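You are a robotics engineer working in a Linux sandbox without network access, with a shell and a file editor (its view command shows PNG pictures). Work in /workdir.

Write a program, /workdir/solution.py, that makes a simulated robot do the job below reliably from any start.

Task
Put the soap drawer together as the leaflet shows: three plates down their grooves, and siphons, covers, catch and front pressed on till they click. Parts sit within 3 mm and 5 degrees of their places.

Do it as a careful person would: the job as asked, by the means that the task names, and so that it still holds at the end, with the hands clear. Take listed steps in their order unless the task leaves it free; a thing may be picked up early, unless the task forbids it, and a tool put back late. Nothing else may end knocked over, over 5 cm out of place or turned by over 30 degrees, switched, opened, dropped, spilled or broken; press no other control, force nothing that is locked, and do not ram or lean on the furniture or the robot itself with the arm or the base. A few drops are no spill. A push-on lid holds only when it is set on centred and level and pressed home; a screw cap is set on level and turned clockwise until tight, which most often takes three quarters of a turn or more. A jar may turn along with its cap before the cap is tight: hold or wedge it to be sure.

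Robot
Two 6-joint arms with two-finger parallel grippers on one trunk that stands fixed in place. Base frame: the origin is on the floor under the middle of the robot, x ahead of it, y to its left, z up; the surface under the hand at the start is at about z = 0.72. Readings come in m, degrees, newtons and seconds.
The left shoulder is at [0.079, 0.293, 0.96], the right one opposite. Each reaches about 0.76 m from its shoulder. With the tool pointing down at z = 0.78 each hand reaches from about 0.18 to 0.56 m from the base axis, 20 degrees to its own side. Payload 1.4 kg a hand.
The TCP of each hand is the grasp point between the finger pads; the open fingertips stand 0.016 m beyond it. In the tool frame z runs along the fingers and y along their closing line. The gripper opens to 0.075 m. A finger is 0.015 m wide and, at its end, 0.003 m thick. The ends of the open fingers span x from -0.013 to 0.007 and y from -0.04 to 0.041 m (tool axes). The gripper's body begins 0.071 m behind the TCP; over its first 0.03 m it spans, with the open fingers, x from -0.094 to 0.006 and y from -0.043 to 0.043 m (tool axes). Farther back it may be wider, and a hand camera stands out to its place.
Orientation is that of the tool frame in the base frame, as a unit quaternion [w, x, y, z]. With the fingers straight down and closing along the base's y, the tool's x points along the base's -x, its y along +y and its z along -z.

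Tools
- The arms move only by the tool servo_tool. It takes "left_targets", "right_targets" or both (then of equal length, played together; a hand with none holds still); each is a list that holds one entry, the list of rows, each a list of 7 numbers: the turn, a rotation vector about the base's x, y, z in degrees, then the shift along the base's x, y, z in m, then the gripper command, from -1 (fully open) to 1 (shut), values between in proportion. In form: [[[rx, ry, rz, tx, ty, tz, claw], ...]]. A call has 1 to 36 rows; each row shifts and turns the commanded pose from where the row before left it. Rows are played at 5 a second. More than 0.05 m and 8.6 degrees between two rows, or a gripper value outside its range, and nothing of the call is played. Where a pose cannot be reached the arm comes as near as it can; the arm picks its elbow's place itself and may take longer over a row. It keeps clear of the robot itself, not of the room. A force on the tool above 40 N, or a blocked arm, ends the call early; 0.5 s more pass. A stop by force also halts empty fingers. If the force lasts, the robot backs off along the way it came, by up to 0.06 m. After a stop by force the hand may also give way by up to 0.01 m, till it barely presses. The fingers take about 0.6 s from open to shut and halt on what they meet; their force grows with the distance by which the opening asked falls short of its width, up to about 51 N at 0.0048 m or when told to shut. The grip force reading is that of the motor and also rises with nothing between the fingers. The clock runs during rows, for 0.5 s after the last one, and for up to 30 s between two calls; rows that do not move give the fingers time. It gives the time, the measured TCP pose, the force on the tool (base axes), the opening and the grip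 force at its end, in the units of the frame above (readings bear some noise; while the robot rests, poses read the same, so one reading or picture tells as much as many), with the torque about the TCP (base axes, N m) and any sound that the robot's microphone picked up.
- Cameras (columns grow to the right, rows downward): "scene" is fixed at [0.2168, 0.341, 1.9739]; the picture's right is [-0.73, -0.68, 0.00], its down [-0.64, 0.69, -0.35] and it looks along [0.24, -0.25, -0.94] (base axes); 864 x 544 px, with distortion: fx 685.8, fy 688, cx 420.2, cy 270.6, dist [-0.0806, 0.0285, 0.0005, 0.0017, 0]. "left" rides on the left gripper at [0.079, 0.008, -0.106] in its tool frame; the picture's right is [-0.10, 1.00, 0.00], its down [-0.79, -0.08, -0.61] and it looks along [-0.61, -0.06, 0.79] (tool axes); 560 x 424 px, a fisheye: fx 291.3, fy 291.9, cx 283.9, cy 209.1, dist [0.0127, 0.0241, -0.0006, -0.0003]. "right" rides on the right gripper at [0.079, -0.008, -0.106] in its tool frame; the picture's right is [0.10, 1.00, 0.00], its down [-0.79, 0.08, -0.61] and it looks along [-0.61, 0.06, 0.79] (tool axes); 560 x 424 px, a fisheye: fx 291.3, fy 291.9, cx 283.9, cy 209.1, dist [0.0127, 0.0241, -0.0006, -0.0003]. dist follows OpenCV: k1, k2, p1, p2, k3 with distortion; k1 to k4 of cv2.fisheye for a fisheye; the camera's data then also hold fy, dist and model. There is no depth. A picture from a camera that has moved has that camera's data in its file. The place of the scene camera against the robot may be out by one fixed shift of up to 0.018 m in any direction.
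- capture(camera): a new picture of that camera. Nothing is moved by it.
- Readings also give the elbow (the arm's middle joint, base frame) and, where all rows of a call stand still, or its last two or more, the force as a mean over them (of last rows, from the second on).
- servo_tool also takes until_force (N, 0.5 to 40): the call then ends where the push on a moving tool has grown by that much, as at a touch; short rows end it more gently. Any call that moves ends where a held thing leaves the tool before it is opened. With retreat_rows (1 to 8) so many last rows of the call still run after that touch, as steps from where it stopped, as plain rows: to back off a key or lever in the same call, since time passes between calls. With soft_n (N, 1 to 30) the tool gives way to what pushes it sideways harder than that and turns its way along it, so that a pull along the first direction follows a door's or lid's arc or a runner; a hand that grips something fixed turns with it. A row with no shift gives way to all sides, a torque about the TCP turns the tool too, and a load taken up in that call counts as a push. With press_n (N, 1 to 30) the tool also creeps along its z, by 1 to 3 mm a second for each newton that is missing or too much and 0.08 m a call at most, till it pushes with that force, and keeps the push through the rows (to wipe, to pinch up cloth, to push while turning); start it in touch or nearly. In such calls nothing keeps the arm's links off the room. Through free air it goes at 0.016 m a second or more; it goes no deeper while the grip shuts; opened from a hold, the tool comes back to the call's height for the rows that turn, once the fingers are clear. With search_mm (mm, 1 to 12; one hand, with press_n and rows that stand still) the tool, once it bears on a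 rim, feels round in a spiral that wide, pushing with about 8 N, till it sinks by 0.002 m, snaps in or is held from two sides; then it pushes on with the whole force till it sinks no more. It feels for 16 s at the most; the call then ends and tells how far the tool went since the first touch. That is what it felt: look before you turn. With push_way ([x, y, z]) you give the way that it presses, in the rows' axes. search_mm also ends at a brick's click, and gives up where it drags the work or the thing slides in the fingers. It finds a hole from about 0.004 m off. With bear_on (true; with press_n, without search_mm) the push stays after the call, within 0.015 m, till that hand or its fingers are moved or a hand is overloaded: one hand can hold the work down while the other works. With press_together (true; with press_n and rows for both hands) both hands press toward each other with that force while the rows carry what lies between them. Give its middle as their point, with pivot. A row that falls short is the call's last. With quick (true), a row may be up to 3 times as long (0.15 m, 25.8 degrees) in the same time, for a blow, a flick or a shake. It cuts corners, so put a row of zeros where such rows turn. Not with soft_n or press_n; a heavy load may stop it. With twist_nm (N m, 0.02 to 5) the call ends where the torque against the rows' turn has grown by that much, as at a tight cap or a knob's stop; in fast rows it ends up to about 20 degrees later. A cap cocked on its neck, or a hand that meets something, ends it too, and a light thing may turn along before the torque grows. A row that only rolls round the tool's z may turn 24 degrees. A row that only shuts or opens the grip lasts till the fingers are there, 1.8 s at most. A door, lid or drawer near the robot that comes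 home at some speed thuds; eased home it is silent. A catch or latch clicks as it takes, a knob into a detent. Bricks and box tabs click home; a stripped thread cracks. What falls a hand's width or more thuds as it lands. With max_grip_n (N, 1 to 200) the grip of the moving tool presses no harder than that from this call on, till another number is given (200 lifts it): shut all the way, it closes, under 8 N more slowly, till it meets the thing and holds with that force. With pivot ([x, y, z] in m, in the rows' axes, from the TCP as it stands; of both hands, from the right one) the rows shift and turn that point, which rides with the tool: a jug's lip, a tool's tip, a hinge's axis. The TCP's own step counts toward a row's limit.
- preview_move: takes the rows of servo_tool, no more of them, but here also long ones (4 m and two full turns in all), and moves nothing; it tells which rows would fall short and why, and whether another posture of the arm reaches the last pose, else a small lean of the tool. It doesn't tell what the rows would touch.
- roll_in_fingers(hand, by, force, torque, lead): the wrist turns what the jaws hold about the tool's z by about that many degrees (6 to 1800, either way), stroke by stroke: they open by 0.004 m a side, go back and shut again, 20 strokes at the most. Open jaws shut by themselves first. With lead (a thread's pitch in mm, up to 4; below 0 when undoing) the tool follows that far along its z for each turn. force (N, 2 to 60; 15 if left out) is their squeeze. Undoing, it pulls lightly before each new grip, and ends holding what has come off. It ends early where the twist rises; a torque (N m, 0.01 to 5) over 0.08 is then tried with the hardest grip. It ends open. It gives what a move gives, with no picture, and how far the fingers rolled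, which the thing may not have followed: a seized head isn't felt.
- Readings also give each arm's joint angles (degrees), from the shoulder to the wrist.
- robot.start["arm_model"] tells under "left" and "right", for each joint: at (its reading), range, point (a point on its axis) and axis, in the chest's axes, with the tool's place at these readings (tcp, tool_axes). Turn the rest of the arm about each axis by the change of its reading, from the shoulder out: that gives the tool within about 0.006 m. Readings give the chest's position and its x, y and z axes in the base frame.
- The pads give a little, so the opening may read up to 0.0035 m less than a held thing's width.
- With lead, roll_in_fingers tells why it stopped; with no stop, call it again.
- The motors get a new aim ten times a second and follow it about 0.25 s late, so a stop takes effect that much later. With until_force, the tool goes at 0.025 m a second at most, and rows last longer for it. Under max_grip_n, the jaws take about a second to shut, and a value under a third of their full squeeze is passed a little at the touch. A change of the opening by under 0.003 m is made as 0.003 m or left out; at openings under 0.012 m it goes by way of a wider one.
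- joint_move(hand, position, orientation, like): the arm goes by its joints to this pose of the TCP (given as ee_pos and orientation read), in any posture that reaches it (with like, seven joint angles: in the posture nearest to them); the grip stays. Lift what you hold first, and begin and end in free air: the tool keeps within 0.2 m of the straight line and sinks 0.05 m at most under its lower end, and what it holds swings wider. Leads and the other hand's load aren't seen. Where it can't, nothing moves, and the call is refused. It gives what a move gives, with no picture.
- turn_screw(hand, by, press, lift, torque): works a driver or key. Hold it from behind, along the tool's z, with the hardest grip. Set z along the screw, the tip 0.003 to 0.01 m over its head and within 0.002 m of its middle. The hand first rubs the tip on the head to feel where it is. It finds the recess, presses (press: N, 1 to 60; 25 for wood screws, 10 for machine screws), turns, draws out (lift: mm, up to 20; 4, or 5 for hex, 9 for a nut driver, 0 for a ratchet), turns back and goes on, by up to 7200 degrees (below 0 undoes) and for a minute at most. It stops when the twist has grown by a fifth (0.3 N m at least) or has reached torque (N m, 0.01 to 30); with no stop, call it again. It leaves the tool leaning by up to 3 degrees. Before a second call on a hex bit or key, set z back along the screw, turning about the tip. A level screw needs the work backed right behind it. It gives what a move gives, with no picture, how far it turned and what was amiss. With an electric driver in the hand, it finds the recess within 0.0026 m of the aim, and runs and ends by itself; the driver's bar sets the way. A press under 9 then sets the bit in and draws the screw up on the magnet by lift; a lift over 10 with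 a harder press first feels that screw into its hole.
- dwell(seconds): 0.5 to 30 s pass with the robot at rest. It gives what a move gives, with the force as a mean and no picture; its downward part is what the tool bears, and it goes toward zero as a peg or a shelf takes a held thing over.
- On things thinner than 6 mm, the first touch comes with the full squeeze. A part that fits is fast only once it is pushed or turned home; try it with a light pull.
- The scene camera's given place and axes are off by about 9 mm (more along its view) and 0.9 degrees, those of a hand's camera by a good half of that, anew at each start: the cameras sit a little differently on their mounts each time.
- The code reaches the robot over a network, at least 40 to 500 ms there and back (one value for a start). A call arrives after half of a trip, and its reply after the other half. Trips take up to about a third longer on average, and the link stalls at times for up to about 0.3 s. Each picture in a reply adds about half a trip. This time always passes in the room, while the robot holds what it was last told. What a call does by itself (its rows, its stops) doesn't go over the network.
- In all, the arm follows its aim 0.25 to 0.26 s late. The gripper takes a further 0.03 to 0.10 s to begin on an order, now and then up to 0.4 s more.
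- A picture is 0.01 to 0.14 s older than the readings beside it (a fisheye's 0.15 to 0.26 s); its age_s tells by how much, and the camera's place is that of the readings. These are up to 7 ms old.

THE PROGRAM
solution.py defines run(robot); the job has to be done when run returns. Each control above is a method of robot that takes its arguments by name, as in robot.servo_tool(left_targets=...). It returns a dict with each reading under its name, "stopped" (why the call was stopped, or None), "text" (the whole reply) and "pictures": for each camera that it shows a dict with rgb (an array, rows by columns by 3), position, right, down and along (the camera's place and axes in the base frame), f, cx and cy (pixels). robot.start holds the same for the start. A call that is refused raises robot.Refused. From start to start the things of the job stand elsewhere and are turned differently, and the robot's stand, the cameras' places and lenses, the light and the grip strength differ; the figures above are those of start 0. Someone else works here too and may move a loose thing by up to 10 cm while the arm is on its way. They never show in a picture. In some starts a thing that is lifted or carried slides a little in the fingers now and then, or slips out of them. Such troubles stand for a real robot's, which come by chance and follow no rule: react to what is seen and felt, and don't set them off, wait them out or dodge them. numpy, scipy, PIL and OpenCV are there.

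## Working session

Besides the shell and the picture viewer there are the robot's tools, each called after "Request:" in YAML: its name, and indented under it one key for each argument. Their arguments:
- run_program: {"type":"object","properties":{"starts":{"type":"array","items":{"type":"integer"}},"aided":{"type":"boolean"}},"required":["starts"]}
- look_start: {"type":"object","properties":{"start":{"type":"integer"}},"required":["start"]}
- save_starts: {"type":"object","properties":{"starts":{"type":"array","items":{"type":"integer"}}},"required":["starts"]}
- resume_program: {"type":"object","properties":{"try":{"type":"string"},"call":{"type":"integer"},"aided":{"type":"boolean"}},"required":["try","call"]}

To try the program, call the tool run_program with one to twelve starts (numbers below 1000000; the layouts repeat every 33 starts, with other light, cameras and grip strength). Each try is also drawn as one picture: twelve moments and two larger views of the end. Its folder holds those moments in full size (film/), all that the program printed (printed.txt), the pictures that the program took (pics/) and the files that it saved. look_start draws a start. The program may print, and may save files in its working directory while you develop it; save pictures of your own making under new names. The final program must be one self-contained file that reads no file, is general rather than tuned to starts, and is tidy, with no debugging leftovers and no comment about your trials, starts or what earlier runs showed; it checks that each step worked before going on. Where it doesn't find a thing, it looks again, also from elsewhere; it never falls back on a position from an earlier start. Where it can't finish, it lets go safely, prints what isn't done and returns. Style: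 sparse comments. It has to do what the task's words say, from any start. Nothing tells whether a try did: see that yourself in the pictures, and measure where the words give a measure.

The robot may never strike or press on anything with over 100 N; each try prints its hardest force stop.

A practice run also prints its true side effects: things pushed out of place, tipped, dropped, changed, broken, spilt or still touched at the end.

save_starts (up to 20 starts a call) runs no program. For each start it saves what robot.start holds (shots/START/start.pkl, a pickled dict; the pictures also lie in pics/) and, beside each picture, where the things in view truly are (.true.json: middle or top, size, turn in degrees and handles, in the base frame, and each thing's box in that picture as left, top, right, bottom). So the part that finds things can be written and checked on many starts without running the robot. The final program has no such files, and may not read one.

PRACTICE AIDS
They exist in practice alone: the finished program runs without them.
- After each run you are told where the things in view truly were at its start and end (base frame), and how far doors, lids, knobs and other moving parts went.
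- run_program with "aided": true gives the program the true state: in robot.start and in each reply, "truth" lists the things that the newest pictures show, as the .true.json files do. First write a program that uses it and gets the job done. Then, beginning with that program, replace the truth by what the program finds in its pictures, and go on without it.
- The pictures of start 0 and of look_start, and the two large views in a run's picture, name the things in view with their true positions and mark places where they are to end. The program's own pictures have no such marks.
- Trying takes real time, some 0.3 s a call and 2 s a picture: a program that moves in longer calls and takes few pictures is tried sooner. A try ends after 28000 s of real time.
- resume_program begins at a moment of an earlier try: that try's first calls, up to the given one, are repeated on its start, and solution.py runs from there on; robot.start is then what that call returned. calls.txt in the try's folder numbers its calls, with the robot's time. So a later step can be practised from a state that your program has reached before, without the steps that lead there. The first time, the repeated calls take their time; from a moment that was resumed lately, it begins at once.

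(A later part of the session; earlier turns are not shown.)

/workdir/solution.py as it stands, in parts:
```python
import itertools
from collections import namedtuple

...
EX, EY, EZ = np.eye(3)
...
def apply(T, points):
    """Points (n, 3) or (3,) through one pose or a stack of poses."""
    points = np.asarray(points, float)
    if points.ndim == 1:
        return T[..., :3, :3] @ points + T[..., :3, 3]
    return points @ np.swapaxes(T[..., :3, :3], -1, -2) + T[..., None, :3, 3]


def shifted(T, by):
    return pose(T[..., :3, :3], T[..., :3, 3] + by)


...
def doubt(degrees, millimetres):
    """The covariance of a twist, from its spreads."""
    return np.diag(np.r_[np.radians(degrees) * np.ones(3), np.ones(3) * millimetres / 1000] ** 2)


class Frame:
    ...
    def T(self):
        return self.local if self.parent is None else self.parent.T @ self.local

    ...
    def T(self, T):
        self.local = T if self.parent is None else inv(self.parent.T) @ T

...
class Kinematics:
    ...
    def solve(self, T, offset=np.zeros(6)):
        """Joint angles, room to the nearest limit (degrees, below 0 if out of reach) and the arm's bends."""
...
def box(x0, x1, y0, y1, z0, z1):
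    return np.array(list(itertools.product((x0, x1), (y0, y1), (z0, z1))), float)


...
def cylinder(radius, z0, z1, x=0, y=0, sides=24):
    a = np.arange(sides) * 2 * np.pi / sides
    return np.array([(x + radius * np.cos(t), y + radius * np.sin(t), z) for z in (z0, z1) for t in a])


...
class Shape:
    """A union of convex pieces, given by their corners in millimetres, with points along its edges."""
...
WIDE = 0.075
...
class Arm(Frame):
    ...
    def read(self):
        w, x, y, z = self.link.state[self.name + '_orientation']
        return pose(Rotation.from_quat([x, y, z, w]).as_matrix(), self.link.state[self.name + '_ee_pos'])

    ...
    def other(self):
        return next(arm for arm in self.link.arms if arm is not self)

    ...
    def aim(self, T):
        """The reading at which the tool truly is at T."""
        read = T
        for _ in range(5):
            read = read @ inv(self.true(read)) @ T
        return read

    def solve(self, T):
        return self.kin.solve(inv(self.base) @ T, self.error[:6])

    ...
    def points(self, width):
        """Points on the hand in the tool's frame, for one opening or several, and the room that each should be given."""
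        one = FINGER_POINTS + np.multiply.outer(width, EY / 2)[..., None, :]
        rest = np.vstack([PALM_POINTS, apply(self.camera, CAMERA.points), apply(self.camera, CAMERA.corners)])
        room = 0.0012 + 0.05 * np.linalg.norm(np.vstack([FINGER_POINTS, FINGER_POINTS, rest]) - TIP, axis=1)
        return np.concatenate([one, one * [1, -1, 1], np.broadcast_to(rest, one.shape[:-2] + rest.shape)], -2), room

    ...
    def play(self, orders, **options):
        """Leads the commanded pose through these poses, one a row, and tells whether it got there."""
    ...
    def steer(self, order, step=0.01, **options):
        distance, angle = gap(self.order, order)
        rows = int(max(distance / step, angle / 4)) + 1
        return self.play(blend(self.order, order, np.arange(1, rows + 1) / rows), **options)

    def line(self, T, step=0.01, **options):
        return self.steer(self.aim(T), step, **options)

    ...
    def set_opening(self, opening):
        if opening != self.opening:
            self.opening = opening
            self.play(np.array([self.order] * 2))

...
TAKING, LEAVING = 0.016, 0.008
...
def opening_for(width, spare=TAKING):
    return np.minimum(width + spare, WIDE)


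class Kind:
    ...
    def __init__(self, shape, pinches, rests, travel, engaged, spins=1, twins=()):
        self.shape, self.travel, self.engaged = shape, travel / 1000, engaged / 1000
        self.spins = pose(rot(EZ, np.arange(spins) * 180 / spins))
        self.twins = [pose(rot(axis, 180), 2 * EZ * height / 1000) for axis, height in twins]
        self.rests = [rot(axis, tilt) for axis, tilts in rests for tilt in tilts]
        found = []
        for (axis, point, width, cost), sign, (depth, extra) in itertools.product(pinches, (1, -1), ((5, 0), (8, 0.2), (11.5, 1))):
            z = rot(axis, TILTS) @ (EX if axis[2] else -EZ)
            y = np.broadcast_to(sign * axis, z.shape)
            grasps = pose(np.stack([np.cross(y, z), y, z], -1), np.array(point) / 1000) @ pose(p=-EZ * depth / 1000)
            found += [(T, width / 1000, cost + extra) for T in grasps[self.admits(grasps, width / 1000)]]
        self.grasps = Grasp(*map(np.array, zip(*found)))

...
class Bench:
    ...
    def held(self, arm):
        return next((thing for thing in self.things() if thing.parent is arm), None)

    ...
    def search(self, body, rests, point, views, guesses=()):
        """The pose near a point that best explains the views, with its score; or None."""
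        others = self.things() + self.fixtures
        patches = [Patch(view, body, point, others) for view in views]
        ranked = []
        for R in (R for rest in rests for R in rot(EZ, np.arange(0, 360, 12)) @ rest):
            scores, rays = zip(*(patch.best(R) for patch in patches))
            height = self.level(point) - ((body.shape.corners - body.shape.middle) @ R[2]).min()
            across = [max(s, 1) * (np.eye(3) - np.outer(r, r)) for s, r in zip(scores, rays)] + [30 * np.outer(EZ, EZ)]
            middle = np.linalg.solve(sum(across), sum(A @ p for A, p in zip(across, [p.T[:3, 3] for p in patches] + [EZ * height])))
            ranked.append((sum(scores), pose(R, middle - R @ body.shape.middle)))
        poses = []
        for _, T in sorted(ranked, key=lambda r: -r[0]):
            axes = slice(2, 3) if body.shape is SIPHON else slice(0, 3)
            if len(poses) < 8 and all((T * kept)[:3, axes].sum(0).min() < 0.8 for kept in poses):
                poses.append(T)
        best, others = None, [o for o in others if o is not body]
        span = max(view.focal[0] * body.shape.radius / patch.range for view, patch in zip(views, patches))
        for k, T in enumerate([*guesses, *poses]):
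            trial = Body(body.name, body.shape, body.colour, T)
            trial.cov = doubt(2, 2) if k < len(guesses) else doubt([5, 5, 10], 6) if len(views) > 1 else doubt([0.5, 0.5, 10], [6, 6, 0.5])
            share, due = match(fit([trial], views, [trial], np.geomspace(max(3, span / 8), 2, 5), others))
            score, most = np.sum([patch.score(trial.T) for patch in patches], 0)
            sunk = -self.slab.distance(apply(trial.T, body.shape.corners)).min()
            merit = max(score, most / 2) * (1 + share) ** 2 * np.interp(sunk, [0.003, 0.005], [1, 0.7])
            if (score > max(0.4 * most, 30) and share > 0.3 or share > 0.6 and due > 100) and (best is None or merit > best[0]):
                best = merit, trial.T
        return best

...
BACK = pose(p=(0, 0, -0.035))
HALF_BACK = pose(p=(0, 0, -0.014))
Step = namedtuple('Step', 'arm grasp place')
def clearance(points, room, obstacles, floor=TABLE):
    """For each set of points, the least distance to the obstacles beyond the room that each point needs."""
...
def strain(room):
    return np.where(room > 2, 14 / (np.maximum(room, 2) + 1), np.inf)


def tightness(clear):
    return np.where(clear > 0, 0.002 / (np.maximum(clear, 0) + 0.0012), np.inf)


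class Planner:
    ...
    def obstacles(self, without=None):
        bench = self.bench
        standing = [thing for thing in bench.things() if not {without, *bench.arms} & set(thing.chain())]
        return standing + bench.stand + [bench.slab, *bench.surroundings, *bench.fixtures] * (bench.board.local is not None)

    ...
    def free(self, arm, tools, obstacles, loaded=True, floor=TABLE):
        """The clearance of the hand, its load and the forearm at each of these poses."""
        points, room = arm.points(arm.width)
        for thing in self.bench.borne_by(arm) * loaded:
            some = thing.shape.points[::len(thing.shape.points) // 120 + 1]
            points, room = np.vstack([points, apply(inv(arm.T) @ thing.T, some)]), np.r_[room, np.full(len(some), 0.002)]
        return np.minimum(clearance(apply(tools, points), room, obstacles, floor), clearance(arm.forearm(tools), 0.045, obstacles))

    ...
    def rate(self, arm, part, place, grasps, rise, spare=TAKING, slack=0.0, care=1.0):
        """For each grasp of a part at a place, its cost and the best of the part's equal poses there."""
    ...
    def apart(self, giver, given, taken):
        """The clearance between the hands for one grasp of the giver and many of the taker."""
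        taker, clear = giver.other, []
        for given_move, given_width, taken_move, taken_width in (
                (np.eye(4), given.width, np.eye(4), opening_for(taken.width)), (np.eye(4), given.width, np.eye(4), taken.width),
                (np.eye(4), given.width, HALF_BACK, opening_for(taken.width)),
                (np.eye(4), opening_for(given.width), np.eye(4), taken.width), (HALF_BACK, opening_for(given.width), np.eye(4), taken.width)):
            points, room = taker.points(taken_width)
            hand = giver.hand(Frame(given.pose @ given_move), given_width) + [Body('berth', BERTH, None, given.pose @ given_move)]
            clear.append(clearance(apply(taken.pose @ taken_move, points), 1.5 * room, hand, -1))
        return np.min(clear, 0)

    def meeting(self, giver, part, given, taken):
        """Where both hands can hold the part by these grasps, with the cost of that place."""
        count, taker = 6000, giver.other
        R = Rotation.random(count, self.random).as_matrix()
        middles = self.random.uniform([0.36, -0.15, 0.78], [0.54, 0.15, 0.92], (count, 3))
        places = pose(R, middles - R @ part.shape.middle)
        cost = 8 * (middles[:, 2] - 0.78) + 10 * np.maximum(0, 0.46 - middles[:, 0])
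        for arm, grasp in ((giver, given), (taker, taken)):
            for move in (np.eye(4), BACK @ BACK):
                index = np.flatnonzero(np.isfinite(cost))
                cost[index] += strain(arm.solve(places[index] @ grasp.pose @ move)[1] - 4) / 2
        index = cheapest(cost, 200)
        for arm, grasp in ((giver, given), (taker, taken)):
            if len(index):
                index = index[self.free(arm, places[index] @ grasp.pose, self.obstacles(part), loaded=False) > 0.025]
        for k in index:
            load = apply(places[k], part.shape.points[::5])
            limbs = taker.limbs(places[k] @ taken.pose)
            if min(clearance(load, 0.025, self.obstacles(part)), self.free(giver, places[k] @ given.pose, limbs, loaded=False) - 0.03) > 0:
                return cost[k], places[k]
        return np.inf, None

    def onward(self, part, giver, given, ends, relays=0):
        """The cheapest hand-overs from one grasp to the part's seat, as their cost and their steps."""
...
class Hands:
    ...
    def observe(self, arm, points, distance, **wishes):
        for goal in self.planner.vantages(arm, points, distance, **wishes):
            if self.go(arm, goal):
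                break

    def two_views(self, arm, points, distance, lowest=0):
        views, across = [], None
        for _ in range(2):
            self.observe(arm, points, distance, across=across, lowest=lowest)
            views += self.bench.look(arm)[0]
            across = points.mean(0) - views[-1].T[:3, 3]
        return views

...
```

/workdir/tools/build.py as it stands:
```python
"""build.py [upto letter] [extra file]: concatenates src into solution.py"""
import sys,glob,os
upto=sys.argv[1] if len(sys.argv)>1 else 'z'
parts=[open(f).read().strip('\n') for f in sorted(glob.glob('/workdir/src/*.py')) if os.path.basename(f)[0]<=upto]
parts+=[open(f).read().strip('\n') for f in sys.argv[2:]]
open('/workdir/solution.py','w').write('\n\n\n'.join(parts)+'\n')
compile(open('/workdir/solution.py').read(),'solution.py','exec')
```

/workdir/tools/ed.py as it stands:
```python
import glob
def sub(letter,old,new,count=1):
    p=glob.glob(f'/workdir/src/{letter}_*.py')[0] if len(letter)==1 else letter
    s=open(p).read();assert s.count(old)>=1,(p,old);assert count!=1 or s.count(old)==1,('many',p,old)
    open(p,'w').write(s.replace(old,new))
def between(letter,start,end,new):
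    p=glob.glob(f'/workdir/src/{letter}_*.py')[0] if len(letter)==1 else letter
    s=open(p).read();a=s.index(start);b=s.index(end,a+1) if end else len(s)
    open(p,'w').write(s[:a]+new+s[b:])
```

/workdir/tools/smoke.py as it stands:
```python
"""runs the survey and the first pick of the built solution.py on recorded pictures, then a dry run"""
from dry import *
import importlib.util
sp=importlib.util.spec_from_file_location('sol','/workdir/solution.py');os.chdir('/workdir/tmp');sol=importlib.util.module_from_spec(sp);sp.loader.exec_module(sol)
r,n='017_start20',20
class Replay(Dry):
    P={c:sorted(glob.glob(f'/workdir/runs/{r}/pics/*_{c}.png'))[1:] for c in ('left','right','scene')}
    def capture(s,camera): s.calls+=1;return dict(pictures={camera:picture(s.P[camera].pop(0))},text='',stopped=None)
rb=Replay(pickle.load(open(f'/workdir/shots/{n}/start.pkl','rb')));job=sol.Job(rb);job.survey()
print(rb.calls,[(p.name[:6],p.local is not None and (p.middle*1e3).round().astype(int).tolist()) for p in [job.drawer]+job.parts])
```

```bash
cd /workdir && sed -n 1481,1840p solution.py
```

```text
        if not (self.go(arm, goal) or (self.go(arm.other, arm.other.home) and self.go(arm, goal))):
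            raise Trouble(f'the {arm.name} hand has no clear way')

    def rest(self, arm):
        if gap(arm.T, arm.home)[0] > 0.05:
            self.travel(arm, arm.home)

    def make_room(self, arm, tools):
        if self.planner.free(arm, np.array(tools), self.planner.rival(arm), floor=0).min() < 0.03:
            self.rest(arm.other)

    def observe(self, arm, points, distance, **wishes):
        for goal in self.planner.vantages(arm, points, distance, **wishes):
            if self.go(arm, goal):
                break

    def two_views(self, arm, points, distance, lowest=0):
        views, across = [], None
        for _ in range(2):
            self.observe(arm, points, distance, across=across, lowest=lowest)
            views += self.bench.look(arm)[0]
            across = points.mean(0) - views[-1].T[:3, 3]
        return views

    def post_lookout(self, arm, part, place, tools):
        """Sends the free hand to where it sees a part enter its seat, across the working hand's own line of sight."""
        width = opening_for(arm.width, LEAVING)
        ahead = [body for T in tools for body in arm.hand(Frame(T), width) + arm.limbs(T) + [Body('berth', BERTH, None, T)]]
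        points = apply(place, part.shape.points[::len(part.shape.points) // 24])
        arm.other.set_opening(WIDE)
        self.observe(arm.other, points, 0.14 + part.shape.radius, across=points.mean(0) - (tools[0] @ arm.camera)[:3, 3], avoid=ahead)

    def watch(self, part, *arms):
        if part.parent in self.arms and part.parent.width < 0.4 * part.parent.grip:
            raise Trouble(f'the {part.name} has slipped out')
        expected = part.T
        self.bench.look(*arms, at=part)
        if part.astray or gap(part.T, expected)[1] > 90:
            raise Trouble(f'the {part.name} is not where it should be')

    def approach(self, arm, part, grasp):
        self.make_room(arm, [part.T @ grasp.pose, part.T @ grasp.pose @ BACK])
        arm.set_opening(self.planner.opening(arm, part, grasp))
        self.travel(arm, part.T @ grasp.pose @ BACK)

    def grasp(self, arm, part, grasp, *helpers):
        """Brings the open fingers round a part by sight and shuts them."""
        planned = part.middle
        for move, near in ((BACK, 0.003), (np.eye(4), 0.0015)):
            for turn in range(4):
                self.watch(part, arm, *helpers)
                if np.linalg.norm(part.middle - planned) > 0.012:
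                    raise Trouble(f'the {part.name} has moved')
                distance, angle = gap(arm.T, part.T @ grasp.pose @ move)
                if turn == 3 or (distance < near * (1 + turn / 3) and angle < 2.5):
                    break
                arm.nudge(part.T @ grasp.pose @ move, 0.85)
            if move is BACK:
                arm.nudge(part.T @ grasp.pose, step=0.007)
        miss = twist_between(np.eye(4), inv(arm.T) @ part.T @ grasp.pose)
        arm.set_opening(0)
        if not -0.004 < arm.width - grasp.width < 0.0018 or arm.width < 0.0005:
            part.kind.grasps.cost[part.kind.like(grasp, 0.003)] += 0.7
            arm.set_opening(opening_for(max(arm.width, grasp.width), LEAVING))
            raise Trouble(f'the {arm.name} hand has no hold on the {part.name}')
        part.parent, part.local = arm, nudged(np.eye(4), miss * [0, 1, 0, 1, 0, 1]) @ inv(grasp.pose)
        part.cov, part.grip_cost, arm.grip = doubt(0.1, 0.1), grasp.cost, arm.width
        part.loosen(1.5, [1, 0.5, 1], PADS)

    def over_drawer(self, part):
        return self.drawer.distance(part.middle[None] * [1, 1, 0] + EZ * (BOARD_TOP + 0.001))[0] < 0.02

    def pick(self, part, step):
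        arm, grasp, part.T = step
        self.approach(arm, part, grasp)
        inside = part is not self.drawer and self.over_drawer(part)
        self.grasp(arm, part, grasp)
        part.came_from = part.T
        arm.nudge(shifted(arm.T, EZ * (0.065 if inside else 0.03)), step=0.007)
        self.watch(part, arm)

    def release(self, part, support, place):
        """Lets go of a part, which should then come to rest at this place."""
        arm, part.parent = part.parent, support
        part.T = place
        arm.set_opening(opening_for(arm.width, LEAVING))
        arm.nudge(arm.T @ BACK, step=0.007)
        arm.touched = True

    def put_down(self, part, place):
        arm = part.parent
        self.make_room(arm, [place @ inv(part.local)])
        self.travel(arm, shifted(place, EZ * 0.025) @ inv(part.local))
        self.bench.look(arm, at=part)
        arm.nudge(shifted(place, EZ * 0.006) @ inv(part.local))
        arm.lower(0.016)
        self.release(part, None, pose(rot(EZ, heading(part.T @ inv(place))) @ place[:3, :3], (*part.T[:2, 3], place[2, 3])))
        part.cov = doubt([0.05, 0.05, 2], [3, 3, 0.1])
        self.watch(part, arm)

    def hand_over(self, part, step):
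        giver, (taker, grasp, place) = part.parent, step
        self.make_room(giver, [place @ inv(part.local)])
        self.travel(giver, place @ inv(part.local))
        self.watch(part, giver)
        taker.set_opening(opening_for(grasp.width))
        if not self.go(taker, part.T @ grasp.pose @ BACK):
            raise Trouble(f'the {taker.name} hand has no clear way to the {part.name}')
        self.grasp(taker, part, grasp, giver)
        giver.set_opening(opening_for(giver.width))
        giver.nudge(giver.T @ BACK @ BACK, step=0.01)
        taker.touched = True
        self.watch(part, taker, giver)

    def seat(self, part, shift=0):
        T = self.drawer.T @ shifted(part.seat, shift)
        return T @ pose(rot(EZ, heading(inv(T) @ part.T))) if part.shape is SIPHON else T

    def offset(self, part, shift=0):
        """How far a part is beside its seat and above it, and by how many degrees it is askew."""
        if self.drawer.astray:
            raise Trouble('the drawer has moved')
        seat = self.seat(part, shift)
        x, y, z = apply(inv(seat), part.T[:3, 3])
        return np.hypot(x, y), z, gap(seat, part.T)[1]

    def align(self, arm, part, shift):
        unloaded = arm.force[2]
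        for turn in range(7):
            self.watch(part, arm, arm.other)
            beside, above, askew = self.offset(part, shift)
            if (beside < 0.0005 + 0.0001 * turn and askew < 1 + 0.2 * turn and above < 0.004) or arm.force[2] > unloaded + 12:
                break
            arm.nudge(self.seat(part, shift) @ inv(part.local), 1 if above > 0.008 else 0.6)

    def sink(self, arm, part, aim, low):
        """Lowers an aligned part, at first by a little, and tells whether it has gone in."""
        travel = part.kind.travel
        for height in sorted({travel - 0.007, max(travel - 0.016, low), low}, reverse=True):
            arm.nudge(self.seat(part, aim + EZ * height) @ inv(part.local))
            arm.touched = True
            self.watch(part, arm, arm.other)
            beside, above, askew = self.offset(part)
            if above > height + 0.004 or beside > 0.0025 or askew > 4:
                return above < max(travel - 0.012, 0.004) and beside < 0.0025 and askew < 4
        return True

    def insert(self, part, step):
        arm, grasp, place = step
        travel, low = part.kind.travel, place[2, 3] - self.seat(part)[2, 3]
        seated, entry = place @ grasp.pose, shifted(place, EZ * (travel - low))
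        hover = shifted(entry @ grasp.pose, EZ * 0.02)
        self.make_room(arm, [seated, hover, seated @ BACK])
        self.travel(arm, hover)
        self.post_lookout(arm, part, blend(entry, place, 0.15), [entry @ grasp.pose, seated @ BACK])
        for attempt in range(7):
            aim = self.planner.random.normal(0, 0.0002 * attempt, 3) * [1, 1, 0]
            self.align(arm, part, aim + EZ * (travel + 0.004))
            aligned = arm.order
            if self.sink(arm, part, aim, low) or part.clicked:
                break
            arm.steer(shifted(aligned, EZ * 0.004), 0.005)
        else:
            part.grip_cost += 2
            raise Trouble(f'the {part.name} does not go in')
        if part.snaps and low < 0.001 and self.planner.lean(arm, arm.T) < 0.5:
            self.press(arm, part)
        self.leave(arm, part)

    def press(self, arm, part):
        """Pushes harder and harder till the part clicks."""
        order = arm.order
        for newtons in range(5, 46, 5):
            if part.clicked or arm.force[2] > 34 or not arm.push(order, -EZ * newtons):
                break
        arm.steer(order, 0.005)

    def leave(self, arm, part):
        if arm.force[2] > 6:
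            arm.steer(shifted(arm.order, EZ * min(arm.force[2], 20) / 3000))
        self.release(part, self.drawer, self.seat(part))
        part.cov = doubt(0.5, [0.3, 0.3, 1.5])
        self.bench.look(arm, arm.other, at=part)

    def press_anew(self, part):
        """Takes a part that sits on its seat from above, and presses it home."""
        options = [(*self.planner.insertions(arm, part, part.kind.grasps, pressing=True), arm) for arm in self.arms]
        cost, places, arm = min(options, key=lambda option: option[0].min())
        if np.isinf(cost.min()):
            raise Trouble(f'no hand can press the {part.name}')
        grasp, place = part.kind.grasp(cost.argmin()), places[cost.argmin()]
        part.T = part.T @ inv(self.seat(part)) @ place
        self.approach(arm, part, grasp)
        self.post_lookout(arm, part, place, [place @ grasp.pose])
        self.grasp(arm, part, grasp, arm.other)
        self.press(arm, part)
        if not part.clicked:
            raise Trouble(f'the {part.name} does not click')
        self.leave(arm, part)


class Job(Hands):
    workplace = None

    def survey(self):
        bench = self.bench
        for arm in self.arms:
            for x, y in ((0.29, 0.28), (0.3, 0.15), (0.28, 0.4)):
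                self.travel(arm, pose(rot(EY, 22) @ DOWN, (x, y * arm.side, 0.81)))
                if arm.calibrate():
                    break
            self.rest(arm)
        views = [bench.overview()]
        if not bench.locate(self.drawer, views):
            self.find([self.drawer])
        if self.drawer.local is None:
            raise Trouble('the drawer is not in sight')
        for arm in self.arms:
            self.observe(arm, apply(self.drawer.T, box(-0.1, 0.1, -0.07, 0.07, 0.05, 0.05)), 0.3, lowest=0.86)
            arm.gain = white_balance(self.link.picture(arm.name))
            views += bench.look(arm)[0]
            views += self.two_views(arm, apply(bench.board.T, box(-0.12, 0.02, 0.02 * arm.side, 0.28 * arm.side, 0.05, 0.05)), 0.26, 0.85)
            self.rest(arm)
        bench.recentre(views)
        for part in self.parts:
            bench.locate(part, views)

    def find(self, things):
        """Looks for things that are missing: from above, and then with the hands from all round."""
        bench, free = self.bench, [arm for arm in self.arms if not self.bench.held(arm)]
        for arm in free:
            self.rest(arm)
        for thing in set(things) - {self.drawer}:
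            thing.local = None
        view = bench.overview()
        things = [thing for thing in things if not bench.locate(thing, [view])]
        for arm, (x, y) in itertools.product(free, ((0.32, 0.03), (0.35, 0.3), (0.55, 0.1), (0.55, 0.35))):
            if things:
                views = self.two_views(arm, box(-0.07, 0.07, -0.07, 0.07, 0, 0) + [x, y * arm.side, 0.74], 0.25, 0.84)
                things = [thing for thing in things if not bench.locate(thing, views)]
                self.rest(arm)

    def inspect(self, part):
        """Settles from close by how a part lies."""
        bench, middle = self.bench, part.middle
        if any(np.less(gap(part.T, T), (0.006, 10)).all() for T in bench.rack_places(part)):
            return
        arm = self.arms[int(middle[1] < 0)]
        self.rest(arm.other)
        arm.set_opening(WIDE)
        views = self.two_views(arm, apply(part.T, part.shape.points[::len(part.shape.points) // 12]), 0.12 + part.shape.radius, 0.79)
        guesses = [T for T in (part.T, self.seat(part), *bench.rack_places(part)) if gap(T, part.T)[0] < 0.02]
        found = bench.search(part, part.kind.rests, middle, views, guesses)
        part.local, part.cov, part.astray = found and found[1], doubt(0.5, 0.5), False
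        if not found:
            raise Trouble(f'the {part.name} has left its place')
        if self.seated(part):
            part.attach(self.drawer)

    def seated(self, part):
        beside, above, askew = self.offset(part)
        return not part.astray and beside < 0.0025 and above < (0.01 if part.snaps else 0.0025) and askew < 4

    def move_drawer(self, places):
        if self.drawer.parent is None:
            pick, put = self.planner.removal(self.drawer, places)
            self.pick(self.drawer, pick)
            places = [put.place]
        self.put_down(self.drawer, places[0])

    def tend_drawer(self):
        """Keeps the drawer where both hands can work on it."""
        if self.workplace is None or self.drawer.parent or np.greater(gap(self.drawer.T, self.workplace), (0.035, 18)).any():
            self.move_drawer(self.planner.workplaces())
            self.workplace = self.drawer.T

    def assemble(self, part):
        if part.clicked:
            return
        missing = [p for p in self.parts if p.parent is None and (p.astray and p.local is not None or p is part and p.local is None)]
        if missing:
            self.find(missing)
        if part.local is None:
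            raise Trouble(f'the {part.name} is not in sight')
        if part.parent is None:
            if not self.over_drawer(part):
                self.tend_drawer()
            self.inspect(part)
        steps = []
        for _ in range(6):
            if part.parent is not self.drawer:
                steps = self.planner.plan(part) or steps[1:]
                if not steps:
                    if part.parent:
                        self.put_down(part, self.planner.parking(part))
                    raise Trouble(f'no way was found to bring the {part.name} to its place')
                (self.pick if part.parent is None else self.hand_over if len(steps) > 1 else self.insert)(part, steps[0])
        if part.snaps and not part.clicked and self.seated(part):
            self.press_anew(part)
        if not (part.clicked if part.snaps else self.seated(part)):
            if part.parent is self.drawer:
                part.attach(None)
                part.astray = False
            raise Trouble(f'the {part.name} does not sit right')

    def recover(self):
        """Gets the hands clear and takes stock of what they hold and of the drawer."""
        bench = self.bench
        for arm in self.arms:
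            load = bench.held(arm)
            if load and load.clicked:
                self.leave(arm, load)
            elif load and arm.width < 0.4 * arm.grip:
                load.attach(None)
                load.astray = True
        for arm in sorted(self.arms, key=lambda arm: bench.held(arm) is not None):
            if self.planner.free(arm, arm.T, self.planner.obstacles() + self.planner.rival(arm)) < 0.015:
                arm.line(shifted(arm.T, EZ * 0.05) if bench.held(arm) else arm.T @ BACK)
        if self.drawer.astray and self.drawer.parent is None:
            self.find([self.drawer])
        for load in filter(None, map(bench.held, self.arms)):
            if load.astray and load is not self.drawer:
                self.put_down(load, self.planner.parking(load))

    def attempt(self, step, *arguments):
        for tries in range(8):
            try:
                if tries:
                    self.recover()
                return step(*arguments)
            except Trouble as trouble:
                last = trouble
        raise last

    def work(self):
        self.attempt(self.survey)
        home = self.drawer.T
        self.attempt(self.tend_drawer)
        for part in self.parts:
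            self.attempt(self.assemble, part)
        self.attempt(self.move_drawer, [pose(rot(EZ, heading(home)), (*home[:2, 3], BOARD_TOP))])

    def stand_back(self):
        for load in filter(None, map(self.bench.held, self.arms)):
            self.put_down(load, self.planner.parking(load))
        for arm in self.arms:
            self.rest(arm)


def run(robot):
    job = Job(robot)
    for stage in (job.work, lambda: job.attempt(job.stand_back)):
        try:
            stage()
        except Trouble as trouble:
            print(f'Stopped: {trouble}.')
    undone = [part.name for part in job.parts if part.parent is not job.drawer or part.snaps and not part.clicked]
    print('Not done: ' + ', '.join(undone) if undone else 'The soap drawer is put together.')
```

```bash
cd /workdir && awk 'length>130{print FILENAME":"FNR": "length": "$0}' src/*.py | cut -c1-220; echo; awk 'length>120' solution.py | wc -l; python3 -m pyflakes solution.py 2>&1 | head -3; python3 - <<'E'
import ast,re,collections
src=open('solution.py').read()
t=ast.parse(src)
words=collections.Counter(re.findall(r'[A-Za-z_]\w*',src))
for n in ast.walk(t):
    if isinstance(n,(ast.FunctionDef,ast.ClassDef)) and words[n.name]<2: print('unused def',n.name)
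    if isinstance(n,ast.Name) and isinstance(n.ctx,ast.Store) and words[n.id]<2: print('unused name',n.id)
    if isinstance(n,ast.Attribute) and isinstance(n.ctx,ast.Store) and words[n.attr]<2: print('unused attr',n.attr)
    if isinstance(n,ast.FunctionDef):
        used={m.id for m in ast.walk(n) if isinstance(m,ast.Name) and isinstance(m.ctx,ast.Load)}
        for a in n.args.args:
            if a.arg not in used and a.arg!='self': print('unused arg',n.name,a.arg)
        for m in ast.walk(n):
            if isinstance(m,ast.Name) and isinstance(m.ctx,ast.Store) and m.id not in used and m.id!='_': print('unused local',n.name,m.id)
E
grep -n "options)" src/*.py; grep -n "\.line(" src/*.py
```

```text
src/g_arm.py:21: 138: STAND = [Shape([piece], 100) for piece in (box(-200, 182, -420, 420, 700, 872), *(cylinder(85, 800, 975, 60, y, 8) for y in (-300, 300)))]
src/h_kit.py:24: 131:         for (axis, point, width, cost), sign, (depth, extra) in itertools.product(pinches, (1, -1), ((5, 0), (8, 0.2), (11.5, 1))):
src/h_kit.py:65: 134:     siphon = Kind(SIPHON, [(EY, (0, 0, z), 17, 0) for z in (9, 20, 50)], [(EY, (0, 82, 102))], 30.5, 14, 12, [(EY, 28.5), (EY, 34.2)])
src/i_bench.py:128: 132:             middle = np.linalg.solve(sum(across), sum(A @ p for A, p in zip(across, [p.T[:3, 3] for p in patches] + [EZ * height])))
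src/i_bench.py:139: 139:             trial.cov = doubt(2, 2) if k < len(guesses) else doubt([5, 5, 10], 6) if len(views) > 1 else doubt([0.5, 0.5, 10], [6, 6, 0.5])
src/j_plan.py:53: 131:         return np.minimum(clearance(apply(tools, points), room, obstacles, floor), clearance(arm.forearm(tools), 0.045, obstacles))
src/j_plan.py:95: 139:                 + 3 * np.abs(ways[:, 2] + 0.72) + np.abs(sights[:, 0]) + np.where((tools[:, :3, 3] < [0.2, -1, lowest]).any(1), np.inf, 0))
src/j_plan.py:115: 147:         cost = strain(np.min([arm.solve(T)[1] for T in (tools, shifted(tools, EZ * rise), tools @ BACK)], 0) + 2000 * slack * (part.parent is arm))
src/j_plan.py:121: 137:                 cost[spin, index] += tightness(clearance(apply(tools[spin, index] @ move, points), care * (room - slack), obstacles)) / 2
src/j_plan.py:152: 138:             cost, tools, places = self.rate(arm, part, place, grasps, 0 if pressing else part.kind.travel + 0.02 - height, LEAVING, slack)
src/j_plan.py:195: 142:                 (np.eye(4), opening_for(given.width), np.eye(4), taken.width), (HALF_BACK, opening_for(given.width), np.eye(4), taken.width)):
src/j_plan.py:219: 139:             if min(clearance(load, 0.025, self.obstacles(part)), self.free(giver, places[k] @ given.pose, limbs, loaded=False) - 0.03) > 0:
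src/j_plan.py:238: 131:                     rest, steps = self.onward(part, taker, taken, ends) if relays else (0, [Step(taker, taken, ends[taker][1][k])])
src/k_job.py:52: 134:         self.observe(arm.other, points, 0.14 + part.shape.radius, across=points.mean(0) - (tools[0] @ arm.camera)[:3, 3], avoid=ahead)
src/k_job.py:243: 138:             views += self.two_views(arm, apply(bench.board.T, box(-0.12, 0.02, 0.02 * arm.side, 0.28 * arm.side, 0.05, 0.05)), 0.26, 0.85)
src/k_job.py:272: 133:         views = self.two_views(arm, apply(part.T, part.shape.points[::len(part.shape.points) // 12]), 0.12 + part.shape.radius, 0.79)
src/k_job.py:301: 133:         missing = [p for p in self.parts if p.parent is None and (p.astray and p.local is not None or p is part and p.local is None)]

60
python3.13: No module named pyflakes
unused def run
src/g_arm.py:142:    def play(self, orders, **options):
src/g_arm.py:149:            reply = self.link.call('servo_tool', **{self.name + '_targets': [some.tolist()]}, **options)
src/g_arm.py:155:    def steer(self, order, step=0.01, **options):
src/g_arm.py:158:        return self.play(blend(self.order, order, np.arange(1, rows + 1) / rows), **options)
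src/g_arm.py:160:    def line(self, T, step=0.01, **options):
src/g_arm.py:161:        return self.steer(self.aim(T), step, **options)
src/k_job.py:339:                arm.line(shifted(arm.T, EZ * 0.05) if bench.held(arm) else arm.T @ BACK)
```

```bash
cd /workdir/tools && cp -r ../src ../src_pre_tidy && PYTHONPATH=. python3 - <<'E'
from ed import *
sub('a', "import itertools\n", '''"""Puts the soap drawer together.

Models of the parts are matched to the pictures. The drawer is brought to where both hands reach it, each part is led
into its seat by sight and pressed till it clicks, and the drawer is put back on the board.
"""
import itertools
''')
sub('g', "STAND = [Shape([piece], 100) for piece in (box(-200, 182, -420, 420, 700, 872), *(cylinder(85, 800, 975, 60, y, 8) for y in (-300, 300)))]",
 "STAND = [Shape([piece], 100)\n         for piece in (box(-200, 182, -420, 420, 700, 872), *(cylinder(85, 800, 975, 60, y, 8) for y in (-300, 300)))]")
sub('g', "def play(self, orders, **options):", "def play(self, orders):")
sub('g', "[some.tolist()]}, **options)", "[some.tolist()]})")
sub('g', "def steer(self, order, step=0.01, **options):", "def steer(self, order, step=0.01):")
sub('g', "np.arange(1, rows + 1) / rows), **options)", "np.arange(1, rows + 1) / rows))")
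sub('g', '''    def line(self, T, step=0.01, **options):
        return self.steer(self.aim(T), step, **options)

''', '')
sub('k', "arm.line(shifted(arm.T, EZ * 0.05) if bench.held(arm) else arm.T @ BACK)", "arm.steer(arm.aim(shifted(arm.T, EZ * 0.05) if bench.held(arm) else arm.T @ BACK))")
sub('h', '''        found = []
        for (axis, point, width, cost), sign, (depth, extra) in itertools.product(pinches, (1, -1), ((5, 0), (8, 0.2), (11.5, 1))):''',
'''        found, depths = [], ((5, 0), (8, 0.2), (11.5, 1))
        for (axis, point, width, cost), sign, (depth, extra) in itertools.product(pinches, (1, -1), depths):''')
sub('h', "for z in (9, 20, 50)], [(EY, (0, 82, 102))]", "for z in (9, 20, 50)],\n                  [(EY, (0, 82, 102))]")
sub('i', "            middle = np.linalg.solve(sum(across), sum(A @ p for A, p in zip(across, [p.T[:3, 3] for p in patches] + [EZ * height])))",
"            through = [patch.T[:3, 3] for patch in patches] + [EZ * height]\n            middle = np.linalg.solve(sum(across), sum(A @ p for A, p in zip(across, through)))")
sub('i', "            trial.cov = doubt(2, 2) if k < len(guesses) else doubt([5, 5, 10], 6) if len(views) > 1 else doubt([0.5, 0.5, 10], [6, 6, 0.5])",
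"            trial.cov = doubt(2, 2) if k < len(guesses) else rough")
sub('i', "        for k, T in enumerate([*guesses, *poses]):", "        rough = doubt([5, 5, 10], 6) if len(views) > 1 else doubt([0.5, 0.5, 10], [6, 6, 0.5])\n        for k, T in enumerate([*guesses, *poses]):")
sub('j', "clearance(apply(tools, points), room, obstacles, floor), clearance(arm.forearm", "clearance(apply(tools, points), room, obstacles, floor),\n                          clearance(arm.forearm")
sub('j', " + np.abs(sights[:, 0]) + np.where((tools[:, :3, 3] < [0.2, -1, lowest]).any(1), np.inf, 0))",
 " + np.abs(sights[:, 0]))\n        cost[(tools[:, 0, 3] < 0.2) | (tools[:, 2, 3] < lowest)] = np.inf")
sub('j', "        cost = strain(np.min([arm.solve(T)[1] for T in (tools, shifted(tools, EZ * rise), tools @ BACK)], 0) + 2000 * slack * (part.parent is arm))",
"        play = np.min([arm.solve(T)[1] for T in (tools, shifted(tools, EZ * rise), tools @ BACK)], 0)\n        cost = strain(play + 2000 * slack * (part.parent is arm))")
sub('j', "                cost[spin, index] += tightness(clearance(apply(tools[spin, index] @ move, points), care * (room - slack), obstacles)) / 2",
"                clear = clearance(apply(tools[spin, index] @ move, points), care * (room - slack), obstacles)\n                cost[spin, index] += tightness(clear) / 2")
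sub('j', "            cost, tools, places = self.rate(arm, part, place, grasps, 0 if pressing else part.kind.travel + 0.02 - height, LEAVING, slack)",
"            rise = 0 if pressing else part.kind.travel + 0.02 - height\n            cost, tools, places = self.rate(arm, part, place, grasps, rise, LEAVING, slack)")
sub('j', '''        taker, clear = giver.other, []
        for given_move, given_width, taken_move, taken_width in (
                (np.eye(4), given.width, np.eye(4), opening_for(taken.width)), (np.eye(4), given.width, np.eye(4), taken.width),
                (np.eye(4), given.width, HALF_BACK, opening_for(taken.width)),
                (np.eye(4), opening_for(given.width), np.eye(4), taken.width), (HALF_BACK, opening_for(given.width), np.eye(4), taken.width)):
''', '''        taker, clear = giver.other, []
        there, letting, taking = np.eye(4), opening_for(given.width), opening_for(taken.width)
        for given_move, given_width, taken_move, taken_width in (
                (there, given.width, HALF_BACK, taking), (there, given.width, there, taking),
                (there, given.width, there, taken.width),
                (there, letting, there, taken.width), (HALF_BACK, letting, there, taken.width)):
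''')
sub('j', '''            load = apply(places[k], part.shape.points[::5])
            limbs = taker.limbs(places[k] @ taken.pose)
            if min(clearance(load, 0.025, self.obstacles(part)), self.free(giver, places[k] @ given.pose, limbs, loaded=False) - 0.03) > 0:
''', '''            clear = clearance(apply(places[k], part.shape.points[::5]), 0.025, self.obstacles(part))
            limbs = taker.limbs(places[k] @ taken.pose)
            if clear > 0 and self.free(giver, places[k] @ given.pose, limbs, loaded=False) > 0.03:
''')
sub('j', '''                    rest, steps = self.onward(part, taker, taken, ends) if relays else (0, [Step(taker, taken, ends[taker][1][k])])
''', '''                    insertion = Step(taker, taken, ends[taker][1][k])
                    rest, steps = self.onward(part, taker, taken, ends) if relays else (0, [insertion])
''')
sub('k', '''        arm.other.set_opening(WIDE)
        self.observe(arm.other, points, 0.14 + part.shape.radius, across=points.mean(0) - (tools[0] @ arm.camera)[:3, 3], avoid=ahead)
''', '''        sight = points.mean(0) - (tools[0] @ arm.camera)[:3, 3]
        arm.other.set_opening(WIDE)
        self.observe(arm.other, points, 0.14 + part.shape.radius, across=sight, avoid=ahead)
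''')
sub('k', '''            views += self.two_views(arm, apply(bench.board.T, box(-0.12, 0.02, 0.02 * arm.side, 0.28 * arm.side, 0.05, 0.05)), 0.26, 0.85)
''', '''            own_half = apply(bench.board.T, box(-0.12, 0.02, 0.02 * arm.side, 0.28 * arm.side, 0.05, 0.05))
            views += self.two_views(arm, own_half, 0.26, 0.85)
''')
sub('k', '''        views = self.two_views(arm, apply(part.T, part.shape.points[::len(part.shape.points) // 12]), 0.12 + part.shape.radius, 0.79)
''', '''        points = apply(part.T, part.shape.points[::len(part.shape.points) // 12])
        views = self.two_views(arm, points, 0.12 + part.shape.radius, 0.79)
''')
sub('k', "missing = [p for p in self.parts if p.parent is None and (p.astray and p.local is not None or p is part and p.local is None)]",
 "missing = [p for p in self.parts if p.parent is None and (p is part if p.local is None else p.astray)]")
E
cd /workdir && python3 tools/build.py z && awk 'length>130' solution.py | wc -l; head -12 solution.py; grep -n "\.line\b\|options" exp/dbg.py tools/dry.py tools/smoke.py; cd tools && OMP_NUM_THREADS=1 python3 smoke.py && OMP_NUM_THREADS=1 python3 dry.py 31 9
```

```text
0
"""Puts the soap drawer together.

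Models of the parts are matched to the pictures. The drawer is brought to where both hands reach it, each part is led
into its seat by sight and pressed till it clicks, and the drawer is put back on the board.
"""
import itertools
from collections import namedtuple

import cv2
import numpy as np
from scipy.linalg import block_diag
from scipy.optimize import least_squares
exp/dbg.py:2:np.set_printoptions(precision=1,suppress=True,linewidth=200)
39 [('drawer', [545, 55, 753]), ('orange', [572, -150, 760]), ('grey d', [514, -208, 760]), ('blue l', [513, -96, 760]), ('back s', [572, 195, 757]), ('front ', [464, 404, 734]), ('yellow', [479, 277, 741]), ('pink c', [479, 189, 742]), ('red ca', [470, 345, 745]), ('teal f', [451, -152, 762])]
31 dra:r58/23 com:r28/23 r28/23 div:r28/8 r28/8 gat:r28/8 r28/8 sip:r17/38 l17/56 l17/15 sip:l17/20 l17/68 cov:l5/8 l5/8 cov:l5/8 l5/8 cat:l15/0 l15/0 fro:r68/17 l10/61 l10/8 dra:r58/23 | 1803 rows 202 calls 181 pics 21s
9 dra:r58/23 com:r28/30 r28/30 div:r28/8 r28/8 gat:r28/23 r28/23 sip:r17/41 l17/85 r17/79 r17/30 sip:l17/29 l17/53 cov:l5/8 l5/8 cov:l5/30 l5/30 cat:l19/45 r19/66 r19/8 fro:r10/8 r10/8 dra:r58/23 | 1976 rows 218 calls 188 pics 23s
```

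```bash
cd /workdir && cat exp/dbg.py; cat tools/tr.sh; ls; ls runs 2>/dev/null | tail -3
```

```text
import pickle,os,time,sys
np.set_printoptions(precision=1,suppress=True,linewidth=200)
def overlay(view,bodies,scale=2,hands=False):
    im=cv2.resize((255*np.clip(view.rgb[...,::-1]/255,0,1)**.7).astype(np.uint8),None,fx=scale,fy=scale,interpolation=cv2.INTER_CUBIC)
    for b in list(bodies)+(view.robot if hands else []):
        e=Edges(view,b,list(bodies)+view.robot,most=3000)
        if not len(e.index): continue
        if b.colour: e.search(2);r=e.residuals()[0];p=apply(b.T,b.shape.points[e.index]);W=e.weight
        else: p=apply(b.T,b.shape.points[e.index]);r=W=np.zeros(len(p))
        for uv,w,m in zip(view.project(p),W,r):
            cv2.circle(im,tuple(((uv+.5)*scale*16-8).astype(int)),8,(0,255,255) if not b.colour else (0,255,0) if w>.12 and abs(m)<1.2 else (255,0,255),-1,cv2.LINE_AA,4)
    return im
N=[0];PICS={};T0=time.time()
def fmt(T): return f'{T[:3,3]*1e3} {np.degrees(log_rot(T[:3,:3]))}'
def say(*a): print(f'[{N[0]}|{time.time()-T0:.0f}]',*a)
_call=Link.call
def call(self,tool,**k):
    N[0]+=1
    r=_call(self,tool,**k)
    if tool=='capture': PICS.update(r['pictures'])
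    extra=[l for l in r['text'].split('\n') if not l.startswith(('stops so far','clock','left_','right_','chest','left joints','right joints'))] if tool!='capture' else []
    if extra: say(tool,extra)
    return r
Link.call=call
_look=Bench.look
def look(self,*arms,**k):
    os.makedirs('ov',exist_ok=True)
    before=[a.T for a in arms];t=time.process_time()
    _settle=self.settle
    def settle(arms,views,at=None):
        robot,self.link.robot=self.link.robot,None;del self.settle
        state=self.link.state;self.link.state={k:v for k,v in state.items() if k!='pictures'}
        try:
            D=dict(n=N[0],at=at and at.name,board=self.board.local,arms={a.name:dict(local=a.local,cov=a.cov,camera=a.camera,gain=a.gain,error=a.error,error_cov=a.error_cov,seen_at=a.seen_at,order=a.order,opening=a.opening) for a in self.arms},state=self.link.state,
              things={b.name:(b.local,b.cov,b.parent and b.parent.name) for b in self.things()},looking=[a.name for a in arms],pics={a.name:dict(PICS[a.name],rgb=cv2.imencode('.png',np.asarray(PICS[a.name]['rgb']))[1]) for a in arms},scene=self.scene.local,clicked={p.name:p.clicked for p in self.parts})
            pickle.dump(D,open(f'ov/{N[0]:04d}.pkl','wb'))
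        finally: self.link.robot=robot;self.link.state=state
        try: return _settle(arms,views,at)
        finally:
            for a,v in zip(arms,views): cv2.imwrite(f'ov/{N[0]:04d}_{a.name}.jpg',overlay(v,[self.board]+self.things()))
    self.settle=settle
    views,groups=_look(self,*arms,**k)
    for a,v,b in zip(arms,views,before):
        d=twist_between(b,a.T)
        say('look',a.name,'moved',d[3:]*1e3,np.degrees(d[:3]),' '.join(f'{e.body.name.split()[-1][:4]}:{m.share:.2f}/{m.due}' for e in groups if e.view is v for m in [match([e])] if m.due>15 and e.body.colour!='wood'),[p.name for p in self.parts if p.astray] or '',f'{time.process_time()-t:.1f}s')
    return views,groups
Bench.look=look
LOG=open('log.txt','w')
def say(*a): print(f'[{N[0]}|{time.time()-T0:.0f}]',*a,file=LOG,flush=True)
def traced(cls,name,show=None):
    f=getattr(cls,name)
    def g(self,*a,**k):
        if not show: say('>',name,*[x.name for x in a if hasattr(x,'name')])
        r=f(self,*a,**k)
        if show: say(name,show(self,r,*a,**k))
        return r
    setattr(cls,name,g)
for n in ('find','inspect','pick','hand_over','insert','press','rest','press_anew','move_drawer','put_down','recover'): traced(Job,n)
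def gtxt(s): 
    T=s.place@s.grasp.pose
    return f"{s.arm.name} w{s.grasp.width*1e3:.0f} at{s.grasp.pose[:3,3]*1e3} z{(T[:3,2]).round(2).tolist()} xz{T[2,0]:.2f} room{s.arm.solve(T)[1]:.0f}"
traced(Planner,'plan',lambda s,r,*a: r and ' | '.join(gtxt(x) for x in r))
traced(Planner,'removal',lambda s,r,*a: ' | '.join(gtxt(x) for x in r)+fmt(r[1].place))
traced(Job,'offset',lambda s,r,p,*a: fmt(inv(s.seat(p))@p.T)+' drawer '+fmt(s.drawer.T)+(f' F{p.parent.force} grip {fmt(p.local)}' if p.parent in s.arms else ''))
traced(Job,'sink',lambda s,r,*a: r)
traced(Bench,'contest',lambda s,r,t,*a: f'{t.name} {r[0]:.2f} '+(str(twist_between(t.local,r[1])*[57,57,57,1e3,1e3,1e3]) if t.local is not None else ''))
traced(Bench,'locate',lambda s,r,t,v: f'{t.name} {r and fmt(t.T)}')
traced(Job,'assemble',lambda s,r,p: 'DONE '+p.name+f' clicked {p.clicked} t={s.link.state["clock"]:.0f}')
def _init(self,*a): Exception.__init__(self,*a);say('TROUBLE',*a)
Trouble.__init__=_init
_ov=Bench.overview
def overview(self):
    v=_ov(self);os.makedirs('ov',exist_ok=True);cv2.imwrite(f'ov/{N[0]:04d}_scene.jpg',overlay(v,[self.board]+self.things()));return v
Bench.overview=overview
traced(Arm,'push',lambda s,r,read,f: f'{f} F{s.force} ')
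traced(Arm,'set_opening',lambda s,r,o: f'{s.name} {o*1e3:.1f} -> {s.width*1e3:.1f}')
#!/bin/bash
# tr.sh run : troubles and retries per start
for d in runs/$1_*; do echo "== $d $(grep -c 'heard: snap' $d/log.txt) snaps"; grep -E "TROUBLE|DONE|sink False|servo_tool|dwell|press_anew|> put_down|> find" $d/log.txt | grep -v "\['heard: snap'\]" | grep -v "put_down drawer" | sed 's/|[0-9]*\]/]/' | cut -c1-150 | awk '{k=$2 $3; if(k=="sinkFalse"){n++;c=$1}else{if(n)printf("  %s sink False x%d %s\n",c,n,k=="assembleDONE"?$4" "$5:"");n=0;if(k!="assembleDONE")print}}'; done
exp
pics
runs
shots
solution.py
src
src_015
src_017
src_019
src_old
src_pre_tidy
start0
tmp
tools
019_start75
019_start77
019_start88
```

```bash
cd /workdir && rm -rf src_020 && cp -r src src_020 && cp solution.py src_020/solution.txt && md5sum solution.py
```

```text
ff3164b5ed70eadeb70a18e1c4a4ef54  solution.py
```

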